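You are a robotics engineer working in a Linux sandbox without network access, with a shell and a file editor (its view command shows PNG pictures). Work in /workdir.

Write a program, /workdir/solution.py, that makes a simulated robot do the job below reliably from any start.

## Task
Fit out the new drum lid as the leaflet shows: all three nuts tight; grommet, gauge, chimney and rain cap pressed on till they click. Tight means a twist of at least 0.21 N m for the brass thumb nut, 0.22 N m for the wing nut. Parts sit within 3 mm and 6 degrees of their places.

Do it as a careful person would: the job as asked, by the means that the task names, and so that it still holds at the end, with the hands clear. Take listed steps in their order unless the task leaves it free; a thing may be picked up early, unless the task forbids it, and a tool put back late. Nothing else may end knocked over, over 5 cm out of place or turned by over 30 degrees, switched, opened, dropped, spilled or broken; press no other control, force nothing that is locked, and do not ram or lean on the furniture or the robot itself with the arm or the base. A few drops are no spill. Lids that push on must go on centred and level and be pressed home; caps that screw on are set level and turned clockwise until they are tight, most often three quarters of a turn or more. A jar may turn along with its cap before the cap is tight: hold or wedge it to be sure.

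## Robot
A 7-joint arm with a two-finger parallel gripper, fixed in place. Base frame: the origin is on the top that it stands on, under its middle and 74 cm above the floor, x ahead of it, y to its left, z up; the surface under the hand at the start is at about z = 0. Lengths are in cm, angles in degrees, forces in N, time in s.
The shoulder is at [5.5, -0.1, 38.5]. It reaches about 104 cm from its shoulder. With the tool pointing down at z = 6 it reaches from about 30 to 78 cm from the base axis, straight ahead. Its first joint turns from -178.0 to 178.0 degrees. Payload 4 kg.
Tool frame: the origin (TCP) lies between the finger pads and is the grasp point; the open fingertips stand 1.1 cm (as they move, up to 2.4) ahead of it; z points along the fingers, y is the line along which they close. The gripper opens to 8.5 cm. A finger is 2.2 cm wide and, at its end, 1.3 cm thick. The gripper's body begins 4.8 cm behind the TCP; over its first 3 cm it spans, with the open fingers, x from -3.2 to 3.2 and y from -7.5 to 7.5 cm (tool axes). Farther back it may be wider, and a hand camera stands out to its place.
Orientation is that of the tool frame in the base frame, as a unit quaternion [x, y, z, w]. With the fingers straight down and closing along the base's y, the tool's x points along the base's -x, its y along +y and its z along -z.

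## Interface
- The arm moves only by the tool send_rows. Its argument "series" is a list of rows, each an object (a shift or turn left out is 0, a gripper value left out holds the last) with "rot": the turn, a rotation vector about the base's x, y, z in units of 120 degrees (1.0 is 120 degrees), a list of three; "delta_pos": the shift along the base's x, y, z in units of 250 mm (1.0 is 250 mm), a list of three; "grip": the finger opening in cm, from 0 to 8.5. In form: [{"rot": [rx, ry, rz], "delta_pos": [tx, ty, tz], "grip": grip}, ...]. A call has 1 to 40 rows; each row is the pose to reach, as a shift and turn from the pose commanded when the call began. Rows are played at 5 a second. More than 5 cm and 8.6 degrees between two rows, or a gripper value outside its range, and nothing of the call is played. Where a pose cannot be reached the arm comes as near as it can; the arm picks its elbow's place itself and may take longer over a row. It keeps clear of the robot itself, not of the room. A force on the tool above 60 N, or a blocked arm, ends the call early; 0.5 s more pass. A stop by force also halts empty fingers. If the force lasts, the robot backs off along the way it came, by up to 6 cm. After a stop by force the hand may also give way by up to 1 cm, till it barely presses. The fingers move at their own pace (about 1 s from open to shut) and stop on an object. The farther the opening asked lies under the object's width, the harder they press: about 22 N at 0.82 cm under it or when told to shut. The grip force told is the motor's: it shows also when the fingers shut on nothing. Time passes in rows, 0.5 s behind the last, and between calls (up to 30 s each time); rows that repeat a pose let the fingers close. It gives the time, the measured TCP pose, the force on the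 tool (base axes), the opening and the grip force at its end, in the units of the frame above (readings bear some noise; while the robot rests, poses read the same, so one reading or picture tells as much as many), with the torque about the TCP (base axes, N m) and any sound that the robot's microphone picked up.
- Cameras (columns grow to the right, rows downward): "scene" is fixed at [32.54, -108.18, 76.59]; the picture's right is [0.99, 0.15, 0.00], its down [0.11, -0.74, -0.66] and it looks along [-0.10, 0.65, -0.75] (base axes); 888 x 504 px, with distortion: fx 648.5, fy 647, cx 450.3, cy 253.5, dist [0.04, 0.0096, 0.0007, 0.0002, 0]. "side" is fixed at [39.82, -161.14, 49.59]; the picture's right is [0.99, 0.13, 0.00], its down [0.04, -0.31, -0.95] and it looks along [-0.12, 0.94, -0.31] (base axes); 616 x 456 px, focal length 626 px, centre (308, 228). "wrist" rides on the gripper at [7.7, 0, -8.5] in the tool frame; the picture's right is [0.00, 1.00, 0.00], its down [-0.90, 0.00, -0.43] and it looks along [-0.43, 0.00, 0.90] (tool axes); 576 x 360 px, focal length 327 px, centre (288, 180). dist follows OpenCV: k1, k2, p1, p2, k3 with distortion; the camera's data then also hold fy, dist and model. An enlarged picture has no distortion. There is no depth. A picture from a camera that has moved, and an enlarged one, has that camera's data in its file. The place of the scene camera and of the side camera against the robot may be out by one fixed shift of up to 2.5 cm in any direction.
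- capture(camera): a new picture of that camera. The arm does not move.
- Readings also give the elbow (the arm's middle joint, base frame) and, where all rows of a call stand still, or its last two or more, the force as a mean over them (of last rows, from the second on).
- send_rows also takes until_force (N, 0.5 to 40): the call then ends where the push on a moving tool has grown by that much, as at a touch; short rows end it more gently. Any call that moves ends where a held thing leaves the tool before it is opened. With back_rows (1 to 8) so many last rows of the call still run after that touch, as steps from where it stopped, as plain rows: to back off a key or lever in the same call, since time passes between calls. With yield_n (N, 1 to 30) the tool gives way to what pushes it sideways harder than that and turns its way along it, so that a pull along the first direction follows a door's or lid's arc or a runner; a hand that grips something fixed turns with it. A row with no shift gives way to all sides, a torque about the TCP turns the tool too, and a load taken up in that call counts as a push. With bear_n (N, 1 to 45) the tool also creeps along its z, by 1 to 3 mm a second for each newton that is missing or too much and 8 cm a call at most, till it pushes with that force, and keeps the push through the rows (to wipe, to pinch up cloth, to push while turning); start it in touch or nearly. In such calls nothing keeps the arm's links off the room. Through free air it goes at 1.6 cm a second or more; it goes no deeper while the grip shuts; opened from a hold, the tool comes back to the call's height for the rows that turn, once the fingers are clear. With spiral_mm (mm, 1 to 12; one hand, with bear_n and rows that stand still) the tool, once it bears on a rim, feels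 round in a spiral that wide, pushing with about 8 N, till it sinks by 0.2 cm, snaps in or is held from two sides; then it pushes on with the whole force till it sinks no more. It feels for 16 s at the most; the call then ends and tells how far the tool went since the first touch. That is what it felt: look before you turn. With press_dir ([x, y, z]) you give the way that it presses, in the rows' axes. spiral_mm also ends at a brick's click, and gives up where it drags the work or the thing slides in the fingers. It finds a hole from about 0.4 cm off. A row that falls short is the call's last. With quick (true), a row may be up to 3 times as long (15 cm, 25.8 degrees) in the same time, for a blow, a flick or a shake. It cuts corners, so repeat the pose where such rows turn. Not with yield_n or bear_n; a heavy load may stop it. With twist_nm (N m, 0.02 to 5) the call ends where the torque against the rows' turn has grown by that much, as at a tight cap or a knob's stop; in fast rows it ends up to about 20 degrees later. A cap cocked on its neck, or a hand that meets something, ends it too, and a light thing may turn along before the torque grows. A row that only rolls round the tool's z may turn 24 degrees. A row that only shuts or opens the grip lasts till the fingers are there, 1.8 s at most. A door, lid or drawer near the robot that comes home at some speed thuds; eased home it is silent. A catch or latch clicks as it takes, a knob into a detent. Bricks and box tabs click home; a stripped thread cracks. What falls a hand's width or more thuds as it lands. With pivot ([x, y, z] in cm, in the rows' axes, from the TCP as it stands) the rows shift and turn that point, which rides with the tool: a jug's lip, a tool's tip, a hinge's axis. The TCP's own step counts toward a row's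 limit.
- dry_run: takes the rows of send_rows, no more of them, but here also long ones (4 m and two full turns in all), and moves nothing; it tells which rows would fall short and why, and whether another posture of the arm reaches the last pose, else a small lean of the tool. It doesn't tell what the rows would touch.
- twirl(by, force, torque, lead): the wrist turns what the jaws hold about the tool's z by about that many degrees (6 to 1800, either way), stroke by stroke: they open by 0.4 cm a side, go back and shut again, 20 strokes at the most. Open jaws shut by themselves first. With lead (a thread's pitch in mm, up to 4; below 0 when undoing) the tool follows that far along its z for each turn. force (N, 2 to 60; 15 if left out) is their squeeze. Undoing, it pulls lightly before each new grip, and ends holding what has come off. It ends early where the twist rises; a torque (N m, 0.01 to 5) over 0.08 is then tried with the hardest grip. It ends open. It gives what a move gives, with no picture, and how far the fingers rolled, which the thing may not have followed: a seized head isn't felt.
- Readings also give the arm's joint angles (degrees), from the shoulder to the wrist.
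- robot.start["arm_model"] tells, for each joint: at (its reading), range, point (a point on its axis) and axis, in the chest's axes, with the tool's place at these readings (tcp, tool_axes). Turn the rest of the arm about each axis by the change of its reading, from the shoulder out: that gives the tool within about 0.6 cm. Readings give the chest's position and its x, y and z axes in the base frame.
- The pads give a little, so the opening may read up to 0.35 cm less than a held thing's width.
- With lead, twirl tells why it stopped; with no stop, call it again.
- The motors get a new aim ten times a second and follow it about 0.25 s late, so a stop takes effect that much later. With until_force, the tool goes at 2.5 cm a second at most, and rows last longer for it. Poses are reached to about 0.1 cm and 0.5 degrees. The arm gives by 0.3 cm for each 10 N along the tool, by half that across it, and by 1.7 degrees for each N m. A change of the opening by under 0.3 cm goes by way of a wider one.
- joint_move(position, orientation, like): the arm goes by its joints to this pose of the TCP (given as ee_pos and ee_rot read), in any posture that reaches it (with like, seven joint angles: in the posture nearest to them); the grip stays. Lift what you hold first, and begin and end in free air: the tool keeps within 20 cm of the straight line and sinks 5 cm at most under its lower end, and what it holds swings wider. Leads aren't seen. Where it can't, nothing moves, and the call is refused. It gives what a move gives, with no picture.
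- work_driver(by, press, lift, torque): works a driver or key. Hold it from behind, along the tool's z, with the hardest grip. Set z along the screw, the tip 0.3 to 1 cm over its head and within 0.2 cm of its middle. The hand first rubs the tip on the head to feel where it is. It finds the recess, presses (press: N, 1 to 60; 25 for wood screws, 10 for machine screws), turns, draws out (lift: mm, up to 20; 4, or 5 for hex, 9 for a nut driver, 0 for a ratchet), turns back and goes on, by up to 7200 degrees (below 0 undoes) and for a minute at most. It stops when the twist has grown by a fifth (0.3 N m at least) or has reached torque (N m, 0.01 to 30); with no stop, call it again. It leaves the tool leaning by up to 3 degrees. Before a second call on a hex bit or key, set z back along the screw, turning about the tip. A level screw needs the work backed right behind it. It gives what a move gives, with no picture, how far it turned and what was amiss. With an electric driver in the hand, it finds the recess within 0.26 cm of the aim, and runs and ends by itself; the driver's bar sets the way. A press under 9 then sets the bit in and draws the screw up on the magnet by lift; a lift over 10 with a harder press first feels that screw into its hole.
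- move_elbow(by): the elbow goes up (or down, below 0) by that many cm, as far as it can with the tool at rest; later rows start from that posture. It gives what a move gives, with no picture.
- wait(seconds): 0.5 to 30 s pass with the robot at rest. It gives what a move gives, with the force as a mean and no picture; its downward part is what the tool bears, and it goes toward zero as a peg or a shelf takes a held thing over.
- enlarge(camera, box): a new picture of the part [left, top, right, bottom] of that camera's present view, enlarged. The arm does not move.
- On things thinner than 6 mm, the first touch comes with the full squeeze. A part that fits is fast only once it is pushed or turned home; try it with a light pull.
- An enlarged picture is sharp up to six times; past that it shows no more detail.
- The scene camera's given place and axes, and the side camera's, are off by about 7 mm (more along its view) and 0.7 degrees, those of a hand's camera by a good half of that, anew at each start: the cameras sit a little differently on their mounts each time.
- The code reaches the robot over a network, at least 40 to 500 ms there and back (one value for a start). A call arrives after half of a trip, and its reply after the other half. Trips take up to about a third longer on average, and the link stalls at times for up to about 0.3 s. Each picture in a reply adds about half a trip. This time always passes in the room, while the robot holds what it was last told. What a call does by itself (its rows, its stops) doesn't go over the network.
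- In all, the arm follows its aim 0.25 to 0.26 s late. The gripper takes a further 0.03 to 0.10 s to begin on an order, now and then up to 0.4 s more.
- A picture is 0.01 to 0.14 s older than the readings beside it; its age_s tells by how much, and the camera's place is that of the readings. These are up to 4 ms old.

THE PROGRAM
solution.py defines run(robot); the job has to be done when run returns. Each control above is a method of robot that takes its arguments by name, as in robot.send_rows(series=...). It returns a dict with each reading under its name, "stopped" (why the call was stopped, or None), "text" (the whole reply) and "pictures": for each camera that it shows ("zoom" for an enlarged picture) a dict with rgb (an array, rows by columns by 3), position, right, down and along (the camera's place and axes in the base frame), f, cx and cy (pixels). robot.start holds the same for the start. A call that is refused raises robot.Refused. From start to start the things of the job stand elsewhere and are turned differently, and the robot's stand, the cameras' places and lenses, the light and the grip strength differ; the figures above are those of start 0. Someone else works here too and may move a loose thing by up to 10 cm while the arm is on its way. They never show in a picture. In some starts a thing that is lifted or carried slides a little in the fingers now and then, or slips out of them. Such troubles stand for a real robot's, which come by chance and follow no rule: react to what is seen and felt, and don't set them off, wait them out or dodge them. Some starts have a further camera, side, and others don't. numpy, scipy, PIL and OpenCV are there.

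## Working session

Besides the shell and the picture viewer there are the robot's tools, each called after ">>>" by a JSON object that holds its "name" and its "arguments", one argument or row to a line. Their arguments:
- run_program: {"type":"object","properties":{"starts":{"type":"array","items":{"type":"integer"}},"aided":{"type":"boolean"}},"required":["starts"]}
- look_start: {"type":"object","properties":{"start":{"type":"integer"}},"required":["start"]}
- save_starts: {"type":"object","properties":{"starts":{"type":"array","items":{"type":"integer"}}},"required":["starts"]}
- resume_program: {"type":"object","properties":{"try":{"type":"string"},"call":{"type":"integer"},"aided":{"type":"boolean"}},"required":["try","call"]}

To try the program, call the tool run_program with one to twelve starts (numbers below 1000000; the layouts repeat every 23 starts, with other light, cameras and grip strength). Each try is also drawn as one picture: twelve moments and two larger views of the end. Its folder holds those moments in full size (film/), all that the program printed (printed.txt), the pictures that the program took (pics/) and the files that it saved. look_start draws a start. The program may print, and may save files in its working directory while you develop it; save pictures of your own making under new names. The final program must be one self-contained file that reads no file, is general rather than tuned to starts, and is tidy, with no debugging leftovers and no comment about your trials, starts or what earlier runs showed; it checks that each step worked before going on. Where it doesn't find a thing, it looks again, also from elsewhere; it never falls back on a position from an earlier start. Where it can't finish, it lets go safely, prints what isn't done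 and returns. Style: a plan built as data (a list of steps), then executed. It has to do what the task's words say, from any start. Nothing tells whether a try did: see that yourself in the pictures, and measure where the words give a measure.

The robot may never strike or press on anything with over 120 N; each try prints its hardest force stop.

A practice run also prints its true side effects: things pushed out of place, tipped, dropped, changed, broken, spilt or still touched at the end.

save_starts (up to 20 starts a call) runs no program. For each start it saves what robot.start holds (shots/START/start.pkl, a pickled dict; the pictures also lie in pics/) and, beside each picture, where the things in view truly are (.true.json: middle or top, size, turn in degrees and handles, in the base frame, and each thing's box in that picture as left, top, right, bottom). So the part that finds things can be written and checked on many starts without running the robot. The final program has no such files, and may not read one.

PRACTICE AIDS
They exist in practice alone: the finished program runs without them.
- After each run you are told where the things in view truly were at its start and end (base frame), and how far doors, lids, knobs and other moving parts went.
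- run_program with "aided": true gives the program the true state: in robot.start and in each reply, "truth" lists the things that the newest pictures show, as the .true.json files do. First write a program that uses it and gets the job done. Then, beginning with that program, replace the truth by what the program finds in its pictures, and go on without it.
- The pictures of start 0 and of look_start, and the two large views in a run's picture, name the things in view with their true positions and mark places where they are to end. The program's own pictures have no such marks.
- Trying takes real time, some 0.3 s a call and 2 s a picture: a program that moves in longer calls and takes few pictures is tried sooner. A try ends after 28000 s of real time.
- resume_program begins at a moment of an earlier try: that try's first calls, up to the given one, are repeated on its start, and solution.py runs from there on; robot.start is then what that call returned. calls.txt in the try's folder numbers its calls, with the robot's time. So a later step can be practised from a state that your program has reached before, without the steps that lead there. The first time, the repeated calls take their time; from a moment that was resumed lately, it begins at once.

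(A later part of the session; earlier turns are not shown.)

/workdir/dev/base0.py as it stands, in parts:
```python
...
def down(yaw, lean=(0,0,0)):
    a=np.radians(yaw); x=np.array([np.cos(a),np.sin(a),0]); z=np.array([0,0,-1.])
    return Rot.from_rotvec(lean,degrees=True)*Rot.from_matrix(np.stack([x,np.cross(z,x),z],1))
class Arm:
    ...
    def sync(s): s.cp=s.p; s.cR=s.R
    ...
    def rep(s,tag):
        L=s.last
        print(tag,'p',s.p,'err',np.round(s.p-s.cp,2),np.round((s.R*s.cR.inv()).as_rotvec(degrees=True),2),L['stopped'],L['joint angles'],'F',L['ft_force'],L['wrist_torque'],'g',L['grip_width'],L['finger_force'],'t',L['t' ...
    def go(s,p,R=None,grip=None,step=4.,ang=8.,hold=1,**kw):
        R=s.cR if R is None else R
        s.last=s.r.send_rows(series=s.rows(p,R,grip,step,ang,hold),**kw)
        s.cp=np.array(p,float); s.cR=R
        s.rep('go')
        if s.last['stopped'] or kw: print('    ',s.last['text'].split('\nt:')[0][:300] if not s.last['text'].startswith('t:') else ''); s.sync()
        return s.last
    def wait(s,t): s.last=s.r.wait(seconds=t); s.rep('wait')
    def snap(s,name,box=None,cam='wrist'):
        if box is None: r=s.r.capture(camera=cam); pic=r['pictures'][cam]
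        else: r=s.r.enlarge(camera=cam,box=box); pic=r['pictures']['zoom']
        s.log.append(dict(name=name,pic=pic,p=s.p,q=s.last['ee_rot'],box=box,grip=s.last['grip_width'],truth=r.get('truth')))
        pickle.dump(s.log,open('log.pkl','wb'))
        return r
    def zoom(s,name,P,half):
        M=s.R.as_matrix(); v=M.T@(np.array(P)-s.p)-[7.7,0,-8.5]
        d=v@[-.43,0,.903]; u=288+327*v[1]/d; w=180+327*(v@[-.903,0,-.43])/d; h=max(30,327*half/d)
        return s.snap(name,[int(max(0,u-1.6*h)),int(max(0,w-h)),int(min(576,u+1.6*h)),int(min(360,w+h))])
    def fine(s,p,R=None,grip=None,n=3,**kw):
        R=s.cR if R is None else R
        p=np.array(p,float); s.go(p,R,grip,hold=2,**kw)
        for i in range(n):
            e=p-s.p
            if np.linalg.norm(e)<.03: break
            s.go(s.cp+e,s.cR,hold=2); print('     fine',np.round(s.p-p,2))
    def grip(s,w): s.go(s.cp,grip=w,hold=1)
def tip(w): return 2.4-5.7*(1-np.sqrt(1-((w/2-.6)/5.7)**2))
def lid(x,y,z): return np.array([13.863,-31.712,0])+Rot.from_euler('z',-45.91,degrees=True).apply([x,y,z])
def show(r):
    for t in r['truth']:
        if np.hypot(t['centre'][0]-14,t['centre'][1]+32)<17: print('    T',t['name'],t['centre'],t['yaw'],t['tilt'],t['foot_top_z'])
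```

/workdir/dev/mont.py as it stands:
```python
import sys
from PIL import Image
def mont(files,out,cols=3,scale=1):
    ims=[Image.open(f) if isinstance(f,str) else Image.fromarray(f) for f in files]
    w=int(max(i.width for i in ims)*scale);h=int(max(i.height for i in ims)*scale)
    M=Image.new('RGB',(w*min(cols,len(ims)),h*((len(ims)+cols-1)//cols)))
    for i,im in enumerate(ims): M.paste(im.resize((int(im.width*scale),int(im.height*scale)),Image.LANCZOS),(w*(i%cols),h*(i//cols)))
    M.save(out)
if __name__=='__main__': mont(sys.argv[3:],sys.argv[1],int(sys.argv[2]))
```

View /tmp/m.png

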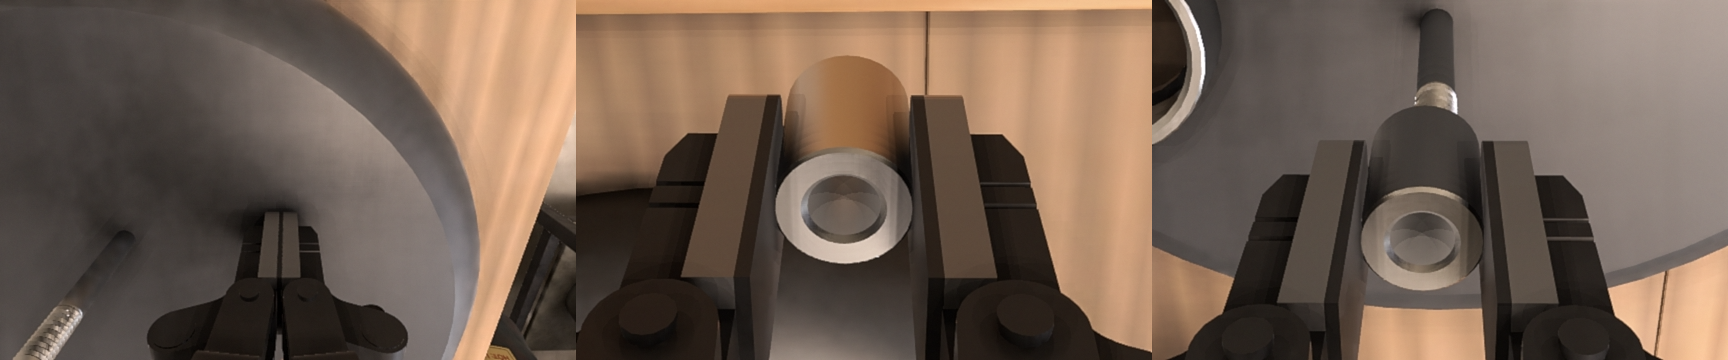

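```bash
cd /workdir; sed -i "s/if np.hypot(t\['centre'\]\[0\]-14,t\['centre'\]\[1\]+32)<17:/if 'yaw' in t and t['centre'][2]>0 and np.hypot(t['centre'][0]-14,t['centre'][1]+32)<17:/" dev/base0.py
python3 - <<'EOF'
s=open('/workdir/dev/base0.py').read()
s=s.replace("L['stopped'],L['joint angles'],","(L['stopped'] or '')[:70],").replace("""if s.last['stopped'] or kw: print('    ',s.last['text'].split('\\nt:')[0][:300] if not s.last['text'].startswith('t:') else ''); s.sync()""","if s.last['stopped'] or set(kw)-{'until_force','twist_nm'}: s.sync()")
open('/workdir/dev/base0.py','w').write(s)
EOF
cat dev/base0.py > solution.py; cat >> solution.py <<'EOF'
def run(robot):
    a=Arm(robot)
    R=down(-46)
    a.go([25,-45,25],R)
    for (x,y),sx in (((28.3,-53.7),-5.8),((31.8,-57.3),5.8)):
        R=down(-46)
        a.go([x,y,15],R,grip=3.6); a.fine([x,y,2.1+tip(1.8)],step=2,n=1)
        a.grip(0); a.go([x,y,15])
        a.go(lid(sx,0,15)); a.fine(lid(sx,0,9.9+1.1+tip(1.8)+.4),n=1); show(a.zoom('over',a.p-[0,0,3],3))
        a.go(a.cp-[0,0,1.4],step=.15,until_force=5)
        a.go(a.cp-[0,0,4.6],step=.3,until_force=5); show(a.zoom('on',a.p-[0,0,2],3))
        a.grip(3.6); a.go(a.cp+[0,0,9]); show(a.snap('done'))
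    R=down(-45); x,y=28.6,-63.3
    a.go([x,y,15],R,grip=4.4); a.fine([x,y,2.1+tip(2.6)],step=2,n=1)
    a.grip(0); a.go([x,y,15]); a.snap('held')
    a.go(lid(0,0,15),down(-45.91)); a.fine(lid(0,0,9.9+.1+tip(2.6)+.4),n=1); show(a.snap('over'))
    a.go(a.cp-[0,0,1.4],step=.15,until_force=5)
    a.go(a.cp-[0,0,2.3],step=.3,until_force=5); show(a.snap('on'))
    a.grip(4.4); a.go(a.cp+[0,0,9]); show(a.snap('done'))
    x,y=36.4,-61.9
    a.go([x,y,15],R,grip=4.4); a.fine([x,y,1.3+tip(2.9)],step=2,n=1)
    a.grip(0); a.go([x,y,15]); a.zoom('held',a.p-[0,0,2],2.5)
    a.go(lid(-5.8,0,15),down(-45.91)); a.fine(lid(-5.8,0,9.9+.3+tip(2.9)+.4),n=1); show(a.zoom('over',a.p-[0,0,3],3))
    a.go(a.cp-[0,0,1.4],step=.1,until_force=4); show(a.zoom('on',a.p-[0,0,3],3))
EOF
```

```text
(no output)
```

>>> {"name": "run_program", "arguments": {
  "starts": [0],
  "aided": true
}}

```text
start 0: the program ran to its end; ended at 85 s after 59 calls; force stops 0; side effects: lid nut is still touched; picture: runs/006_start0/film.png
truly, at the start (base frame, cm): new drum lid middle [13.8, -31.8, 5.0], turned -46.0 degrees; steel spacer middle [28.3, -53.7, 2.2], turned -45.0 degrees; steel spacer middle [31.8, -57.3, 2.2], turned -45.0 degrees; wooden handle bar middle [28.6, -63.3, 2.8], turned -45.0 degrees; damper disc middle [36.1, -49.5, 2.9], turned -45.0 degrees; copper washer middle [42.4, -55.9, 2.2], turned -45.0 degrees; brass thumb nut middle [36.4, -61.9, 1.8], turned -45.0 degrees; brass thumb nut middle [41.0, -66.5, 1.8], turned -45.0 degrees; wing nut middle [37.5, -72.1, 2.1], turned -45.0 degrees; chimney pipe middle [41.4, -42.8, 4.5], turned -45.0 degrees; red rain cap middle [47.4, -48.8, 3.0], turned -45.0 degrees; blue grommet middle [48.1, -60.8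, 2.4], turned -45.0 degrees; pit gauge middle [53.7, -55.2, 4.5], turned -45.0 degrees; hardware board middle [39.2, -56.9, 2.8], turned -45.0 degrees; leaflet middle [44.4, -21.4, 13.3], turned -41.0 degrees
truly, at the end (base frame, cm): new drum lid middle [13.8, -31.8, 5.0], turned -46.0 degrees; steel spacer middle [9.8, -27.5, 5.7], turned -45.0 degrees; steel spacer middle [27.8, -51.4, 2.2], turned 0.0 degrees; wooden handle bar middle [13.8, -31.8, 7.2], turned -46.0 degrees; damper disc middle [36.1, -49.5, 2.9], turned -45.0 degrees; copper washer middle [42.4, -55.9, 2.2], turned -45.0 degrees; brass thumb nut middle [9.5, -27.4, 10.7], turned -46.0 degrees; brass thumb nut middle [41.0, -66.5, 1.8], turned -45.0 degrees; wing nut middle [37.5, -72.1, 2.1], turned -45.0 degrees; chimney pipe middle [41.4, -42.8, 4.5], turned -45.0 degrees; red rain cap middle [47.4, -48.8, 3.0], turned -45.0 degrees; blue grommet middle [48.1, -60.8, 2.4], turned -45.0 degrees; pit gauge middle [53.7, -55.2, 4.5], turned -45.0 degrees; leaflet middle [44.4, -21.4, 13.3], turned -41.0 degrees; brown takeout box left front ear middle [17.5, -31.6, -29.8], turned to -0.0 degrees (shut 90.0, open 0.0); brown takeout box left inner wall middle [18.9, -20.3, -29.8], turned to 0.0 degrees (shut 90.0, open 0.0)
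truly, parts that move: brown takeout box right front ear turns from 90 (shut) to 0 (open) degrees: -0 at the start, -0 to -0 on the way, -0 at the end; brown takeout box left front ear turns from 90 (shut) to 0 (open) degrees: -0 at the start, -0 to -0 on the way, -0 at the end; brown takeout box left inner wall turns from 90 (shut) to 0 (open) degrees: 0 at the start, 0 to 0 on the way, 0 at the end; brown takeout box front wall turns from 90 (shut) to 0 (open) degrees: 0 at the start, 0 to 0 on the way, 0 at the end; brown takeout box right inner wall turns from 90 (shut) to 0 (open) degrees: 0 at the start, 0 to 0 on the way, 0 at the end
-0.02, 0.0, -0.02] g 4.41 0.0 t 66.8 {'mean force': [-0.14, 0.17, -0.2]}
go p [ 13.76 -31.5   21.05] err [-0.12  0.11 -0.21] [0.3  0.12 0.  ]  F [0.1, 0.8, -1.2] [-0.03, 0.01, 0.02] g 4.41 0.2 t 68.2 {}
    T new drum lid [13.8, -31.8, 5.0] -46.0 0 [0.0, 9.9]
    T steel spacer [9.8, -27.5, 5.7] -45.0 0 [4.5, 6.9]
    T wooden handle bar [13.8, -31.8, 7.2] -46.0 6 [5.5, 8.8]
go p [ 36.53 -61.8   15.23] err [0.13 0.1  0.23] [ 0.13  0.32 -0.18]  F [-0.1, 1.0, 0.3] [-0.02, 0.04, 0.01] g 4.41 0.0 t 71.3 {}
go p [ 36.21 -61.68   3.6 ] err [-0.19  0.22 -0.04] [ 0.13  0.32 -0.18]  F [-0.2, -0.1, 0.0] [0.03, 0.01, 0.0] g 4.41 0.1 t 73.5 {'mean force': [0.08, 0.14, -0.43]}
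go p [ 36.47 -61.94   3.62] err [-0.12  0.18 -0.05] [ 0.13  0.32 -0.18]  F [-0.5, -0.7, 0.5] [-0.02, 0.05, 0.01] g 4.41 0.1 t 74.7 {'mean force': [0.04, 0.28, -0.01]}
     fine [ 0.07 -0.04 -0.02]
go p [ 36.48 -61.94   3.64] err [-0.11  0.18 -0.03] [ 0.13  0.32 -0.18]  F [1.0, 0.3, 0.8] [0.01, -0.01, -0.01] g 2.89 22.0 t 76.1 {'mean force': [0.03, 0.04, -0.01]}
go p [ 36.11 -61.83  15.26] err [-0.29  0.07  0.26] [ 0.09  0.21 -0.18]  F [0.0, 0.2, 0.0] [-0.02, 0.0, 0.0] g 2.89 22.0 t 77.5 {}
go p [ 10.06 -27.62  15.2 ] err [ 0.23 -0.07  0.2 ] [ 0.5   0.29 -0.25]  F [-0.9, 0.5, -0.7] [0.02, -0.01, 0.02] g 2.89 22.5 t 80.8 {}
go p [ 10.02 -27.59  13.07] err [ 0.19 -0.04  0.13] [ 0.5   0.29 -0.25]  F [0.1, 0.0, -0.5] [0.0, -0.01, -0.01] g 2.89 22.0 t 82.0 {'mean force': [-0.21, -0.16, -1.35]}
go p [  9.77 -27.55  12.84] err [ 0.14 -0.05  0.04] [ 0.5   0.29 -0.25]  F [-0.2, -0.3, -0.3] [-0.01, 0.02, 0.02] g 2.89 21.5 t 83.2 {'mean force': [-0.06, -0.05, -0.63]}
     fine [-0.06 -0.   -0.1 ]
    T new drum lid [13.8, -31.8, 5.0] -46.0 0 [0.0, 9.9]
    T steel spacer [9.8, -27.5, 5.7] -45.0 0 [4.5, 6.9]
    T wooden handle bar [13.8, -31.8, 7.2] -46.0 6 [5.5, 8.8]
    T brass thumb nut [9.7, -27.5, 11.0] -46.0 0 [10.2, 11.7]
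go p [  9.59 -27.47  12.52] err [-0.04  0.03  1.12] [ 0.5   0.29 -0.25] stopped in row 5: the force on the tool changed by as much as was aske F [0.0, 0.2, -0.1] [0.0, -0.02, 0.0] g 2.89 21.6 t 85.1 {'stopped in row 5': "the force on the tool changed by as much as was asked; the commanded pose now lies on the row's line, as far along as the tool got"}
    T new drum lid [13.8, -31.8, 5.0] -46.0 0 [0.0, 9.9]
    T steel spacer [9.8, -27.5, 5.7] -45.0 0 [4.5, 6.9]
    T wooden handle bar [13.8, -31.8, 7.2] -46.0 6 [5.5, 8.8]
    T brass thumb nut [9.5, -27.4, 10.7] -46.0 0 [9.9, 11.4]
```

```bash
cd /workdir; cat runs/006_start0/printed.txt | cut -c1-200; tail -3 runs/006_start0/calls.txt; python3 dev/mont.py /tmp/m.png 4 $(ls runs/006_start0/pics/*.png | tail -12)
```

```text
go p [ 24.95 -45.06  24.93] err [-0.05 -0.06 -0.07] [-0.19 -0.17  0.1 ]  F [0.6, -0.2, -0.5] [-0.02, -0.02, 0.02] g 8.52 0.1 t 4.2 {}
go p [ 28.28 -53.47  14.73] err [-0.02  0.23 -0.27] [-0.04 -0.11 -0.01]  F [0.4, 0.7, 0.1] [0.01, 0.0, -0.01] g 3.58 0.1 t 6.0 {}
go p [ 28.28 -53.72   4.27] err [-0.02 -0.02 -0.22] [-0.04 -0.11 -0.01]  F [-0.4, -0.1, 0.6] [-0.02, -0.02, 0.03] g 3.58 0.0 t 8.2 {'mean force': [0.04, -0.33, -0.48]}
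go p [ 28.29 -53.72   4.57] err [-0.03 -0.04 -0.14] [-0.04 -0.11 -0.01]  F [0.4, -0.1, -0.1] [0.02, 0.01, 0.0] g 3.58 0.1 t 9.4 {'mean force': [-0.17, -0.04, 0.31]}
     fine [-0.01 -0.02  0.08]
go p [ 28.29 -53.72   4.55] err [-0.03 -0.04 -0.16] [-0.04 -0.11 -0.01]  F [-0.4, 0.4, -0.5] [0.01, -0.01, 0.03] g 1.79 21.8 t 10.8 {'mean force': [-0.03, -0.17, -0.06]}
go p [ 28.29 -53.78  15.  ] err [-0.01 -0.08  0.  ] [-0.04 -0.11 -0.01]  F [0.7, -1.1, 0.5] [-0.02, 0.02, 0.02] g 1.79 21.9 t 12.2 {}
go p [  9.88 -27.42  15.25] err [0.05 0.13 0.25] [ 0.06 -0.15 -0.05]  F [0.2, 0.2, -0.4] [-0.04, 0.02, 0.03] g 1.79 22.3 t 14.8 {}
go p [  9.82 -27.55  13.92] err [-0.01 -0.    0.13] [ 0.06 -0.15 -0.01]  F [-0.6, -0.2, -0.2] [0.01, 0.05, -0.01] g 1.79 21.9 t 16.1 {'mean force': [0.35, -0.32, -0.81]}
go p [  9.81 -27.52  13.82] err [-0.02  0.02  0.16] [ 0.06 -0.15 -0.01]  F [0.5, -0.5, 0.0] [0.01, 0.01, -0.02] g 1.79 22.4 t 17.2 {'mean force': [0.07, -0.16, -0.09]}
     fine [-0.02  0.03  0.03]
    T new drum lid [13.8, -31.8, 5.0] -46.0 0 [0.0, 9.9]
    T steel spacer [9.8, -27.6, 11.5] -45.0 0 [10.3, 12.7]
go p [  9.86 -27.56  12.29] err [ 0.03 -0.02  0.03] [ 0.06 -0.15 -0.01]  F [0.5, -0.3, -1.0] [0.0, 0.02, 0.04] g 1.79 21.2 t 20.2 {}
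go p [  9.82 -27.51   8.04] err [-0.01  0.03  0.38] [ 0.06 -0.15 -0.01] stopped in row 17: the force on the tool changed by as much as was ask F [-0.1, -0.1, 0.7] [-0.01, 0.02, -0.04] g 1.79 21.5 t 24
    T new drum lid [13.8, -31.8, 5.0] -46.0 0 [0.0, 9.9]
    T steel spacer [9.8, -27.5, 5.7] -45.0 0 [4.5, 6.9]
go p [  9.82 -27.51   8.04] err [0. 0. 0.] [0. 0. 0.]  F [0.9, -0.1, 0.8] [-0.02, 0.04, -0.01] g 3.58 0.1 t 25.8 {'mean force': [0.07, 0.2, 0.06]}
go p [  9.54 -27.37  17.24] err [-0.28  0.14  0.2 ] [-0.11  0.04 -0.  ]  F [-0.8, -0.1, 0.0] [0.01, -0.04, 0.0] g 3.58 0.0 t 27.2 {}
    T new drum lid [13.8, -31.8, 5.0] -46.0 0 [0.0, 9.9]
    T steel spacer [9.8, -27.5, 5.7] -45.0 0 [4.5, 6.9]
go p [ 32.05 -56.96  14.87] err [ 0.25  0.34 -0.13] [ 0.11 -0.04 -0.01]  F [0.4, -0.4, 0.1] [-0.01, 0.04, -0.04] g 3.58 0.1 t 30.2 {}
go p [ 31.69 -57.21   4.42] err [-0.11  0.09 -0.07] [ 0.06 -0.15 -0.01]  F [0.0, -0.4, 0.4] [0.02, 0.0, 0.01] g 3.58 0.1 t 32.4 {'mean force': [0.39, -0.28, -0.19]}
go p [ 31.92 -57.24   4.39] err [ 0.01  0.15 -0.17] [ 0.06 -0.15 -0.01]  F [0.3, 0.3, 0.4] [-0.01, -0.04, -0.02] g 3.58 0.1 t 33.6 {'mean force': [0.04, -0.17, -0.21]}
     fine [ 0.12  0.06 -0.1 ]
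go p [ 31.92 -57.25   4.4 ] err [ 0.01  0.14 -0.16] [ 0.06 -0.15 -0.01]  F [-0.1, -0.1, 1.1] [-0.01, 0.03, 0.01] g 1.8 21.8 t 35.0 {'mean force': [0.1, -0.13, 0.19]}
go p [ 31.69 -57.28  15.23] err [-0.11  0.02  0.23] [ 0.06 -0.15 -0.01]  F [0.1, -0.7, -0.6] [-0.01, -0.01, -0.04] g 1.8 22.2 t 36.4 {}
go p [ 19.54 -38.84  14.98] err [ 1.64 -2.96 -0.02] [ 0.06 -0.15 -0.01] stopped in row 8: the held thing left the tool; the commanded pose is  F [0.9, -0.6, -0.3] [0.01, 0.01, -0.01] g 0.0 17.2 t 38.5
go p [ 18.12 -35.9   13.67] err [ 0.22 -0.02 -0.12] [0. 0. 0.]  F [-0.2, 0.4, 0.2] [0.03, 0.02, 0.02] g 0.0 17.5 t 39.7 {'mean force': [-0.14, 0.21, -0.63]}
go p [ 17.88 -35.94  13.78] err [ 0.2  -0.08 -0.13] [0. 0. 0.]  F [0.2, -0.6, -0.4] [-0.02, 0.02, -0.01] g 0.0 17.2 t 40.9 {'mean force': [0.1, 0.03, 0.07]}
     fine [-0.02 -0.06 -0.01]
    T new drum lid [13.8, -31.8, 5.0] -46.0 0 [0.0, 9.9]
    T steel spacer [9.8, -27.5, 5.7] -45.0 0 [4.5, 6.9]
go p [ 17.87 -35.87  12.49] err [ 0.19 -0.01 -0.02] [0. 0. 0.]  F [-0.8, -0.7, 0.5] [0.04, 0.0, 0.03] g 0.0 17.6 t 43.9 {}
go p [ 17.84 -35.89  12.29] err [ 0.16 -0.03  4.38] [0. 0. 0.] stopped in row 3: the force on the tool changed by as much as was aske F [0.1, 1.0, 1.5] [0.02, -0.03, 0.0] g 0.0 16.8 t 45.2 {'stopped i
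    T new drum lid [13.8, -31.8, 5.0] -46.0 0 [0.0, 9.9]
    T steel spacer [9.8, -27.5, 5.7] -45.0 0 [4.5, 6.9]
go p [ 17.75 -35.92  12.28] err [-0.09 -0.03 -0.01] [0. 0. 0.]  F [0.2, -0.5, -0.3] [0.0, -0.05, 0.02] g 3.6 0.0 t 46.8 {'mean force': [-0.4, 0.19, -0.08]}
go p [ 17.86 -35.87  21.26] err [ 0.02  0.02 -0.03] [0. 0. 0.]  F [0.7, -0.7, -0.5] [-0.01, 0.01, -0.02] g 3.6 0.1 t 48.2 {}
    T new drum lid [13.8, -31.8, 5.0] -46.0 0 [0.0, 9.9]
    T steel spacer [9.8, -27.5, 5.7] -45.0 0 [4.5, 6.9]
go p [ 28.6  -63.34  14.8 ] err [ 0.   -0.04 -0.2 ] [ 0.06 -0.15 -0.13]  F [0.8, -0.2, -0.1] [0.01, 0.02, -0.02] g 4.4 0.0 t 50.8 {}
go p [ 28.41 -63.26   4.57] err [-0.19  0.04  0.11] [-0.3  -0.12 -0.03]  F [-0.1, -0.6, -0.1] [-0.01, 0.01, 0.02] g 4.4 0.1 t 53.0 {'mean force': [-0.14, -0.14, -0.55]}
go p [ 28.72 -63.3    4.36] err [-0.07  0.04  0.02] [-0.3  -0.12 -0.03]  F [0.6, 0.2, 0.3] [0.0, 0.01, -0.01] g 4.4 0.0 t 54.2 {'mean force': [0.29, 0.23, 0.4]}
     fine [ 0.12  0.   -0.1 ]
go p [ 28.72 -63.31   4.38] err [-0.07  0.03  0.04] [-0.34 -0.23 -0.18]  F [-0.4, 1.0, 0.6] [0.0, 0.0, 0.0] g 2.59 21.3 t 55.6 {'mean force': [-0.11, 0.0, 0.27]}
go p [ 28.24 -62.98  14.91] err [-0.36  0.32 -0.09] [-0.3  -0.12 -0.13]  F [0.3, 0.9, -0.5] [-0.01, 0.0, 0.0] g 2.59 21.7 t 57.0 {}
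go p [ 13.63 -31.8   14.84] err [-0.23 -0.09 -0.16] [-0.3  -0.12  0.26]  F [1.1, -0.5, -0.8] [0.01, -0.01, -0.01] g 2.59 22.5 t 59.8 {}
go p [ 13.77 -31.9   12.79] err [-0.09 -0.19  0.03] [-0.3  -0.12  0.26]  F [0.3, 0.0, -0.2] [0.0, -0.05, 0.0] g 2.59 21.6 t 61.0 {'mean force': [-0.37, -0.28, -0.69]}
go p [ 13.93 -31.61  12.75] err [-0.03 -0.09  0.03] [-0.3  -0.12  0.26]  F [0.1, 0.5, -0.1] [0.01, 0.03, 0.02] g 2.59 21.8 t 62.3 {'mean force': [0.18, 0.13, -0.13]}
     fine [ 0.07  0.1  -0.01]
    T new drum lid [13.8, -31.8, 5.0] -46.0 0 [0.0, 9.9]
    T steel spacer [9.8, -27.5, 5.7] -45.0 0 [4.5, 6.9]
    T wooden handle bar [13.9, -31.6, 11.2] -46.0 0 [10.3, 12.0]
go p [ 13.9  -31.6   12.27] err [-0.06 -0.08  0.95] [-0.6  -0.24  0.26] stopped in row 6: the force on the tool changed by as much as was aske F [0.5, 0.4, 0.3] [0.0, -0.02, 0.02] g 2.59 21.5 t 64.2 {
go p [ 13.88 -31.61  12.26] err [-0.02 -0.01  2.29] [ 0.11 -0.04  0.  ] stopped in row 2: the force on the tool changed by as much as was aske F [0.5, -0.5, 0.7] [-0.02, 0.01, -0.04] g 2.59 21.6 t 65.
    T new drum lid [13.8, -31.8, 5.0] -46.0 0 [0.0, 9.9]
    T steel spacer [9.8, -27.5, 5.7] -45.0 0 [4.5, 6.9]
    T wooden handle bar [13.8, -31.6, 10.7] -46.0 0 [9.8, 11.5]
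go p [ 13.88 -31.61  12.26] err [0. 0. 0.] [0. 0. 0.]  F [-0.5, 0.0, -0.1] [-0.02, 0.0, -0.02] g 4.41 0.0 t 66.8 {'mean force': [-0.14, 0.17, -0.2]}
go p [ 13.76 -31.5   21.05] err [-0.12  0.11 -0.21] [0.3  0.12 0.  ]  F [0.1, 0.8, -1.2] [-0.03, 0.01, 0.02] g 4.41 0.2 t 68.2 {}
    T new drum lid [13.8, -31.8, 5.0] -46.0 0 [0.0, 9.9]
    T steel spacer [9.8, -27.5, 5.7] -45.0 0 [4.5, 6.9]
    T wooden handle bar [13.8, -31.8, 7.2] -46.0 6 [5.5, 8.8]
go p [ 36.53 -61.8   15.23] err [0.13 0.1  0.23] [ 0.13  0.32 -0.18]  F [-0.1, 1.0, 0.3] [-0.02, 0.04, 0.01] g 4.41 0.0 t 71.3 {}
go p [ 36.21 -61.68   3.6 ] err [-0.19  0.22 -0.04] [ 0.13  0.32 -0.18]  F [-0.2, -0.1, 0.0] [0.03, 0.01, 0.0] g 4.41 0.1 t 73.5 {'mean force': [0.08, 0.14, -0.43]}
go p [ 36.47 -61.94   3.62] err [-0.12  0.18 -0.05] [ 0.13  0.32 -0.18]  F [-0.5, -0.7, 0.5] [-0.02, 0.05, 0.01] g 4.41 0.1 t 74.7 {'mean force': [0.04, 0.28, -0.01]}
     fine [ 0.07 -0.04 -0.02]
go p [ 36.48 -61.94   3.64] err [-0.11  0.18 -0.03] [ 0.13  0.32 -0.18]  F [1.0, 0.3, 0.8] [0.01, -0.01, -0.01] g 2.89 22.0 t 76.1 {'mean force': [0.03, 0.04, -0.01]}
go p [ 36.11 -61.83  15.26] err [-0.29  0.07  0.26] [ 0.09  0.21 -0.18]  F [0.0, 0.2, 0.0] [-0.02, 0.0, 0.0] g 2.89 22.0 t 77.5 {}
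go p [ 10.06 -27.62  15.2 ] err [ 0.23 -0.07  0.2 ] [ 0.5   0.29 -0.25]  F [-0.9, 0.5, -0.7] [0.02, -0.01, 0.02] g 2.89 22.5 t 80.8 {}
go p [ 10.02 -27.59  13.07] err [ 0.19 -0.04  0.13] [ 0.5   0.29 -0.25]  F [0.1, 0.0, -0.5] [0.0, -0.01, -0.01] g 2.89 22.0 t 82.0 {'mean force': [-0.21, -0.16, -1.35]}
go p [  9.77 -27.55  12.84] err [ 0.14 -0.05  0.04] [ 0.5   0.29 -0.25]  F [-0.2, -0.3, -0.3] [-0.01, 0.02, 0.02] g 2.89 21.5 t 83.2 {'mean force': [-0.06, -0.05, -0.63]}
     fine [-0.06 -0.   -0.1 ]
    T new drum lid [13.8, -31.8, 5.0] -46.0 0 [0.0, 9.9]
    T steel spacer [9.8, -27.5, 5.7] -45.0 0 [4.5, 6.9]
    T wooden handle bar [13.8, -31.8, 7.2] -46.0 6 [5.5, 8.8]
    T brass thumb nut [9.7, -27.5, 11.0] -46.0 0 [10.2, 11.7]
go p [  9.59 -27.47  12.52] err [-0.04  0.03  1.12] [ 0.5   0.29 -0.25] stopped in row 5: the force on the tool changed by as much as was aske F [0.0, 0.2, -0.1] [0.0, -0.02, 0.0] g 2.89 21.6 t 85.1 {
    T new drum lid [13.8, -31.8, 5.0] -46.0 0 [0.0, 9.9]
    T steel spacer [9.8, -27.5, 5.7] -45.0 0 [4.5, 6.9]
    T wooden handle bar [13.8, -31.8, 7.2] -46.0 6 [5.5, 8.8]
    T brass thumb nut [9.5, -27.4, 10.7] -46.0 0 [9.9, 11.4]
57 83.3 s enlarge
58 85.1 s send_rows
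59 85.2 s enlarge
```

View /tmp/m.png

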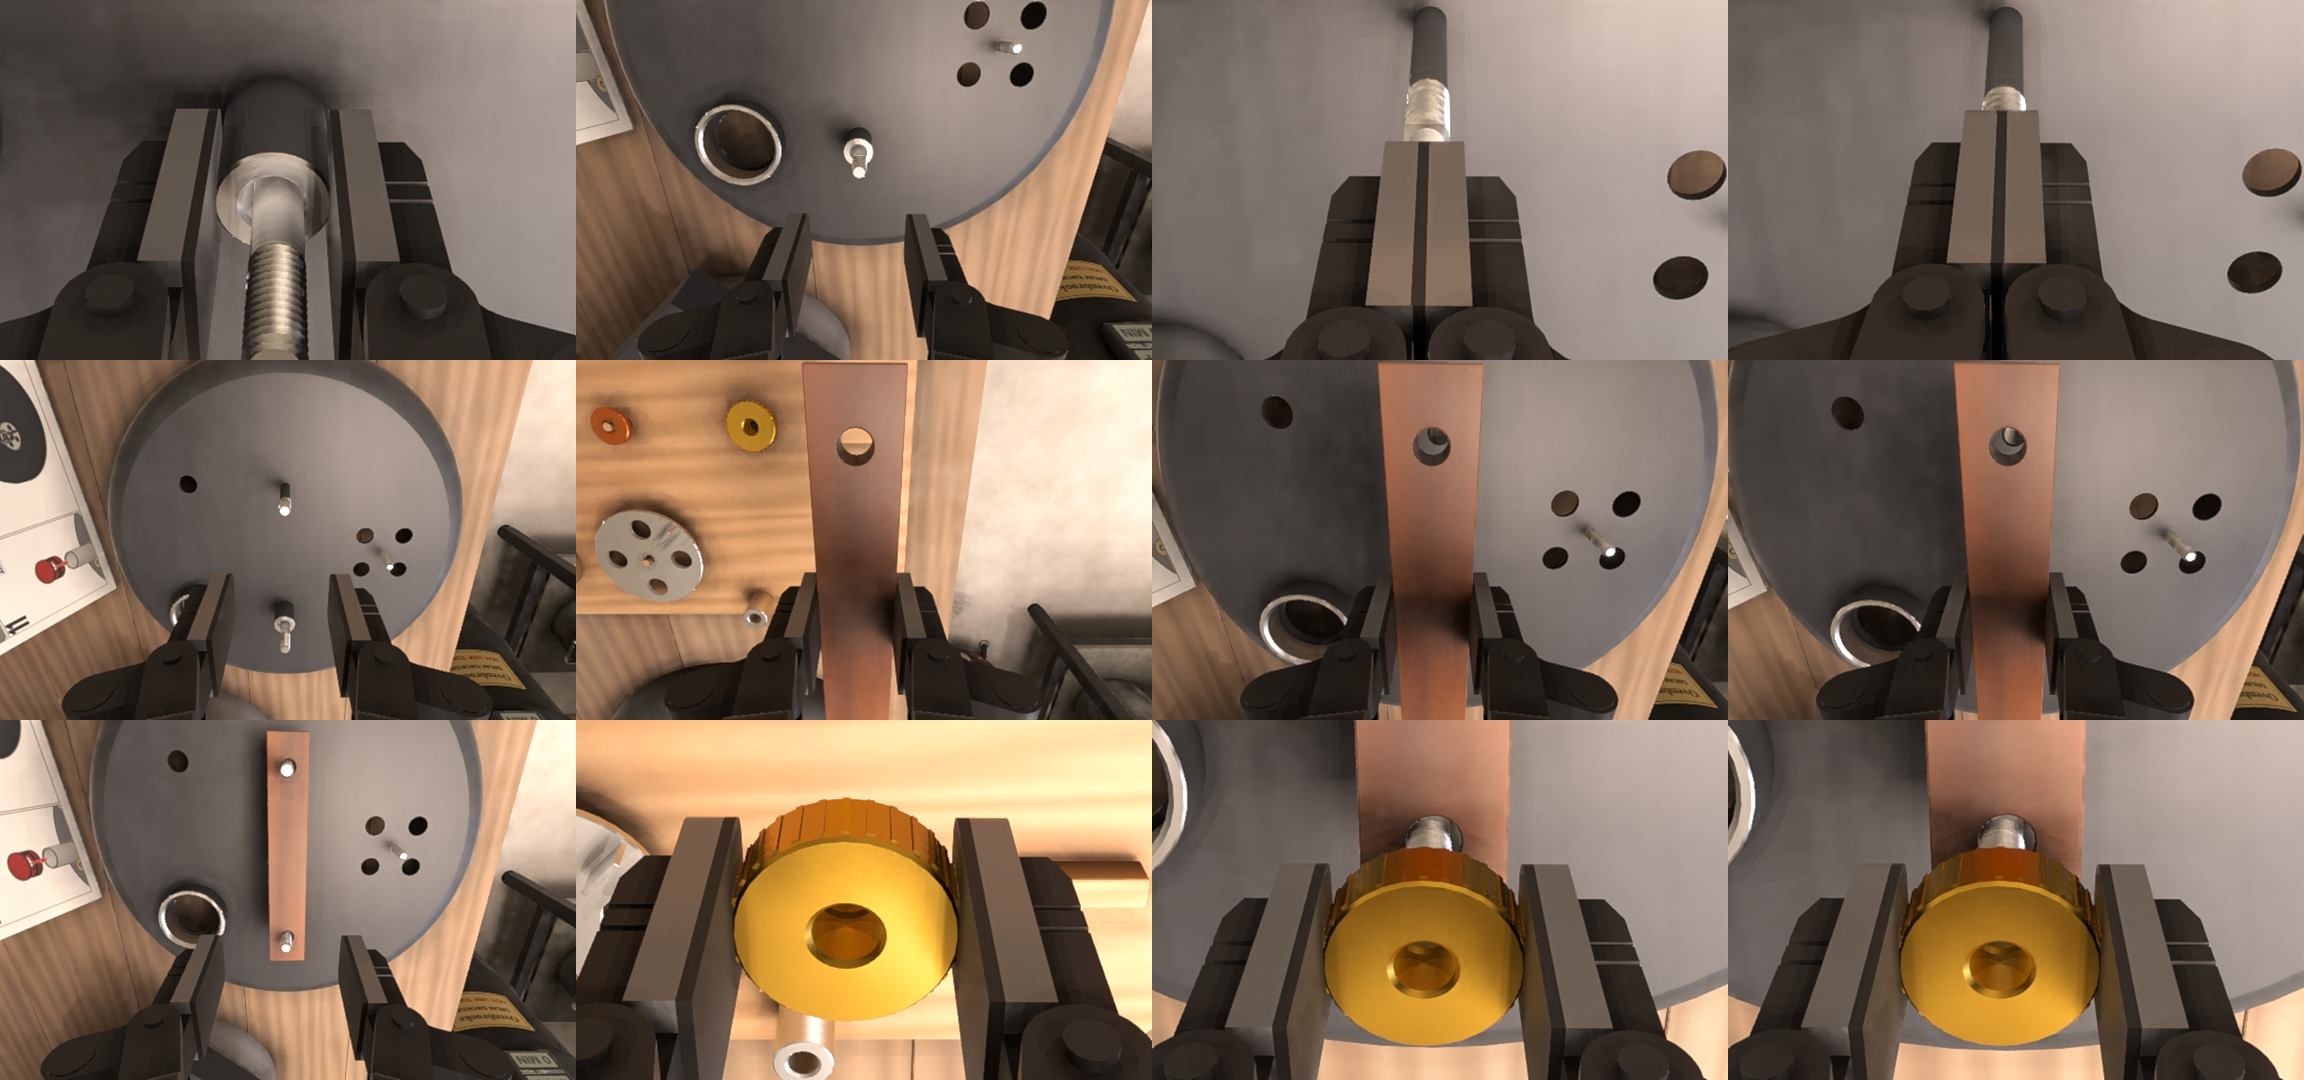

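```bash
cd /workdir; python3 - <<'EOF'
s=open('/workdir/dev/base0.py').read()
s=s.replace("""{k:v for k,v in L.items() if k not in(""","""{k:v for k,v in L.items() if not k.startswith('stopped') and k not in(""")
s=s.replace("def show(r):","def show(r,*names):").replace("if 'yaw' in t and","if (not names or any(n in t['name'] for n in names)) and 'yaw' in t and")
s=s.replace("    def grip(s,w)","""    def call(s,name,**kw):
        s.last=getattr(s.r,name)(**kw); s.sync(); s.rep(name)
    def grip(s,w)""")
open('/workdir/dev/base0.py','w').write(s)
EOF
cat dev/base0.py > solution.py; cat >> solution.py <<'EOF'
def run(robot):
    robot.start=robot.wait(seconds=.5)
    a=Arm(robot)
    a.go(a.cp,hold=3,bear_n=8,spiral_mm=4); print(a.last['text'][:400]); show(a.zoom('on',a.p-[0,0,3],3),'nut')
    for i in range(3):
        a.call('twirl',by=720,force=20,lead=1.25,torque=.3); show(a.zoom('on',a.p-[0,0,3],3),'nut')
    print(a.last['text'])
EOF
```

```text
(no output)
```

>>> {"name": "resume_program", "arguments": {
  "try": "006_start0",
  "call": 59,
  "aided": true
}}

```text
start 0: the program ran to its end; ended at 111 s after 9 calls; force stops 2, the hardest at 60 N; side effects: none; picture: runs/007_start0/film.png
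truly, at the start (base frame, cm): new drum lid middle [13.8, -31.8, 5.0], turned -46.0 degrees; steel spacer middle [28.3, -53.7, 2.2], turned -45.0 degrees; steel spacer middle [31.8, -57.3, 2.2], turned -45.0 degrees; wooden handle bar middle [28.6, -63.3, 2.8], turned -45.0 degrees; damper disc middle [36.1, -49.5, 2.9], turned -45.0 degrees; copper washer middle [42.4, -55.9, 2.2], turned -45.0 degrees; brass thumb nut middle [36.4, -61.9, 1.8], turned -45.0 degrees; brass thumb nut middle [41.0, -66.5, 1.8], turned -45.0 degrees; wing nut middle [37.5, -72.1, 2.1], turned -45.0 degrees; chimney pipe middle [41.4, -42.8, 4.5], turned -45.0 degrees; red rain cap middle [47.4, -48.8, 3.0], turned -45.0 degrees; blue grommet middle [48.1, -60.8, 2.4], turned -45.0 degrees; pit gauge middle [53.7, -55.2, 4.5], turned -45.0 degrees; hardware board middle [39.2, -56.9, 2.8], turned -45.0 degrees; leaflet middle [44.4, -21.4, 13.3], turned -41.0 degrees
truly, at the end (base frame, cm): new drum lid middle [12.0, -28.0, 5.0], turned -51.0 degrees; steel spacer middle [8.4, -23.6, 5.7], turned -51.0 degrees; steel spacer middle [14.2, -29.7, 5.7], turned -42.0 degrees; wooden handle bar middle [16.1, -48.1, 1.3], turned 23.0 degrees; damper disc middle [34.0, -46.2, 2.9], turned -57.0 degrees; copper washer middle [39.1, -53.6, 2.2], turned -57.0 degrees; brass thumb nut middle [32.1, -58.1, 1.8], turned -56.0 degrees; brass thumb nut middle [35.7, -63.6, 1.8], turned -56.0 degrees; wing nut middle [31.1, -68.3, 2.1], turned -57.0 degrees; chimney pipe middle [41.1, -40.0, 4.5], turned -56.0 degrees; red rain cap middle [45.6, -47.2, 3.0], turned -55.0 degrees; blue grommet middle [43.6, -59.7, 2.4], turned -57.0 degrees; pit gauge middle [50.2, -55.4, 4.5], turned -57.0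 degrees; hardware board middle [35.7, -54.1, 2.8], turned -57.0 degrees; brown takeout box front wall middle [26.1, -40.4, -29.8], turned to 0.0 degrees (shut 90.0, open 0.0); brown takeout box left front ear middle [17.5, -31.6, -29.8], turned to -0.0 degrees (shut 90.0, open 0.0)
truly, parts that move: brown takeout box right front ear turns from 90 (shut) to 0 (open) degrees: -0 at the start, -0 to -0 on the way, -0 at the end; brown takeout box left front ear turns from 90 (shut) to 0 (open) degrees: -0 at the start, -0 to -0 on the way, -0 at the end; brown takeout box left inner wall turns from 90 (shut) to 0 (open) degrees: 0 at the start, 0 to 0 on the way, 0 at the end; brown takeout box front wall turns from 90 (shut) to 0 (open) degrees: 0 at the start, 0 to 0 on the way, 0 at the end
go p [ 14.2  -45.73   2.5 ] err [-0.8  -0.56 -0.42] [-0.59 -0.31 -1.42]  F [1.1, -3.7, 8.1] [-0.03, 0.0, -0.02] g 0.0 17.9 t 103.6 {'mean force': [-0.06, -0.69, 7.8], 'the tool went since the first touch': [-0.85, -0.31, 0.0], 'stops so far': '2, the hardest at 60 N'}
t: 103.6
ee_pos: [14.2, -45.73, 2.5]
ee_rot: [0.914, -0.401, 0.037, 0.043]
ft_force: [1.1, -3.7, 8.1]
mean force: [-0.06, -0.69, 7.8]
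wrist_torque: [-0.03, 0.0, -0.02]
grip_width: 0.0
finger_force: 17.9
joint angles: [-84.1, 54.0, -5.1, 109.3, 17.1, 10.8, 17.4]
elbow: [8.87, -33.95, 63.38]
joints allow a turn about the tool's z of: [270.0, -210.0]
the tool went since the first touch: [-0.85, -0.31
twirl p [ 14.11 -45.48   2.52] err [0. 0. 0.] [0. 0. 0.] the jaws are shut, and hold nothing F [-0.2, 0.1, 0.3] [0.0, 0.03, -0.01] g 0.0 18.3 t 105.9 {'mean force': [0.32, -0.94, 1.76], 'stops so far': '2, the hardest at 60 N', 'fingers rolled': 0.0, 'strokes': 0}
twirl p [ 14.11 -45.49   2.52] err [0. 0. 0.] [0. 0. 0.] the jaws are shut, and hold nothing F [0.4, -0.3, 0.0] [0.02, 0.01, 0.0] g 0.0 17.3 t 108.2 {'mean force': [-0.1, 0.07, 0.47], 'stops so far': '2, the hardest at 60 N', 'fingers rolled': 0.0, 'strokes': 0}
twirl p [ 14.11 -45.49   2.52] err [0. 0. 0.] [0. 0. 0.] the jaws are shut, and hold nothing F [0.5, 0.8, 1.1] [0.01, -0.02, 0.01] g 0.0 17.5 t 110.5 {'mean force': [0.03, 0.2, 0.25], 'stops so far': '2, the hardest at 60 N', 'fingers rolled': 0.0, 'strokes': 0}
t: 110.5
ee_pos: [14.11, -45.49, 2.52]
ee_rot: [0.914, -0.402, 0.033, 0.038]
ft_force: [0.5, 0.8, 1.1]
mean force: [0.03, 0.2, 0.25]
wrist_torque: [0.01, -0.02, 0.01]
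grip_width: 0.0
finger_force: 17.5
joint angles: [-84.2, 54.0, -5.2, 109.1, 17.0, 11.7, 17.4]
elbow: [8.57, -33.66, 63.02]
chest position: [-0.01, 0.02, 38.46]
chest axes: [[1.0, 0.0, 0.0], [0.0, 1.0, 0.0], [0.0, 0.0, 1.0]]
stops so far: 2, the hardest at 60 N
fingers rolled: 0.0
strokes: 0
stopped: the jaws are shut, and hold nothing
```

```bash
cd /workdir; diff <(cut -d' ' -f1,2,4- runs/006_start0/calls.txt) <(cut -d' ' -f1,2,4- runs/007_start0/calls.txt) | head -20; head -5 runs/007_start0/calls.txt; grep -n -i "stop\|left" runs/006_start0/calls.txt runs/007_start0/calls.txt | cut -c1-200
```

```text
7,59c7,68
< 7 14.8 send_rows
< 8 16.1 send_rows
< 9 17.2 send_rows
< 10 17.4 enlarge
< 11 20.2 send_rows
< 12 24.2 send_rows
< 13 24.3 enlarge
< 14 25.8 send_rows
< 15 27.2 send_rows
< 16 27.3 capture
< 17 30.2 send_rows
< 18 32.4 send_rows
< 19 33.6 send_rows
< 20 35.0 send_rows
< 21 36.4 send_rows
< 22 38.5 send_rows
< 23 39.7 send_rows
< 24 40.9 send_rows
< 25 41.0 enlarge
1 4.2 s send_rows
2 6.0 s send_rows
3 8.2 s send_rows
4 9.4 s send_rows
5 10.8 s send_rows
```

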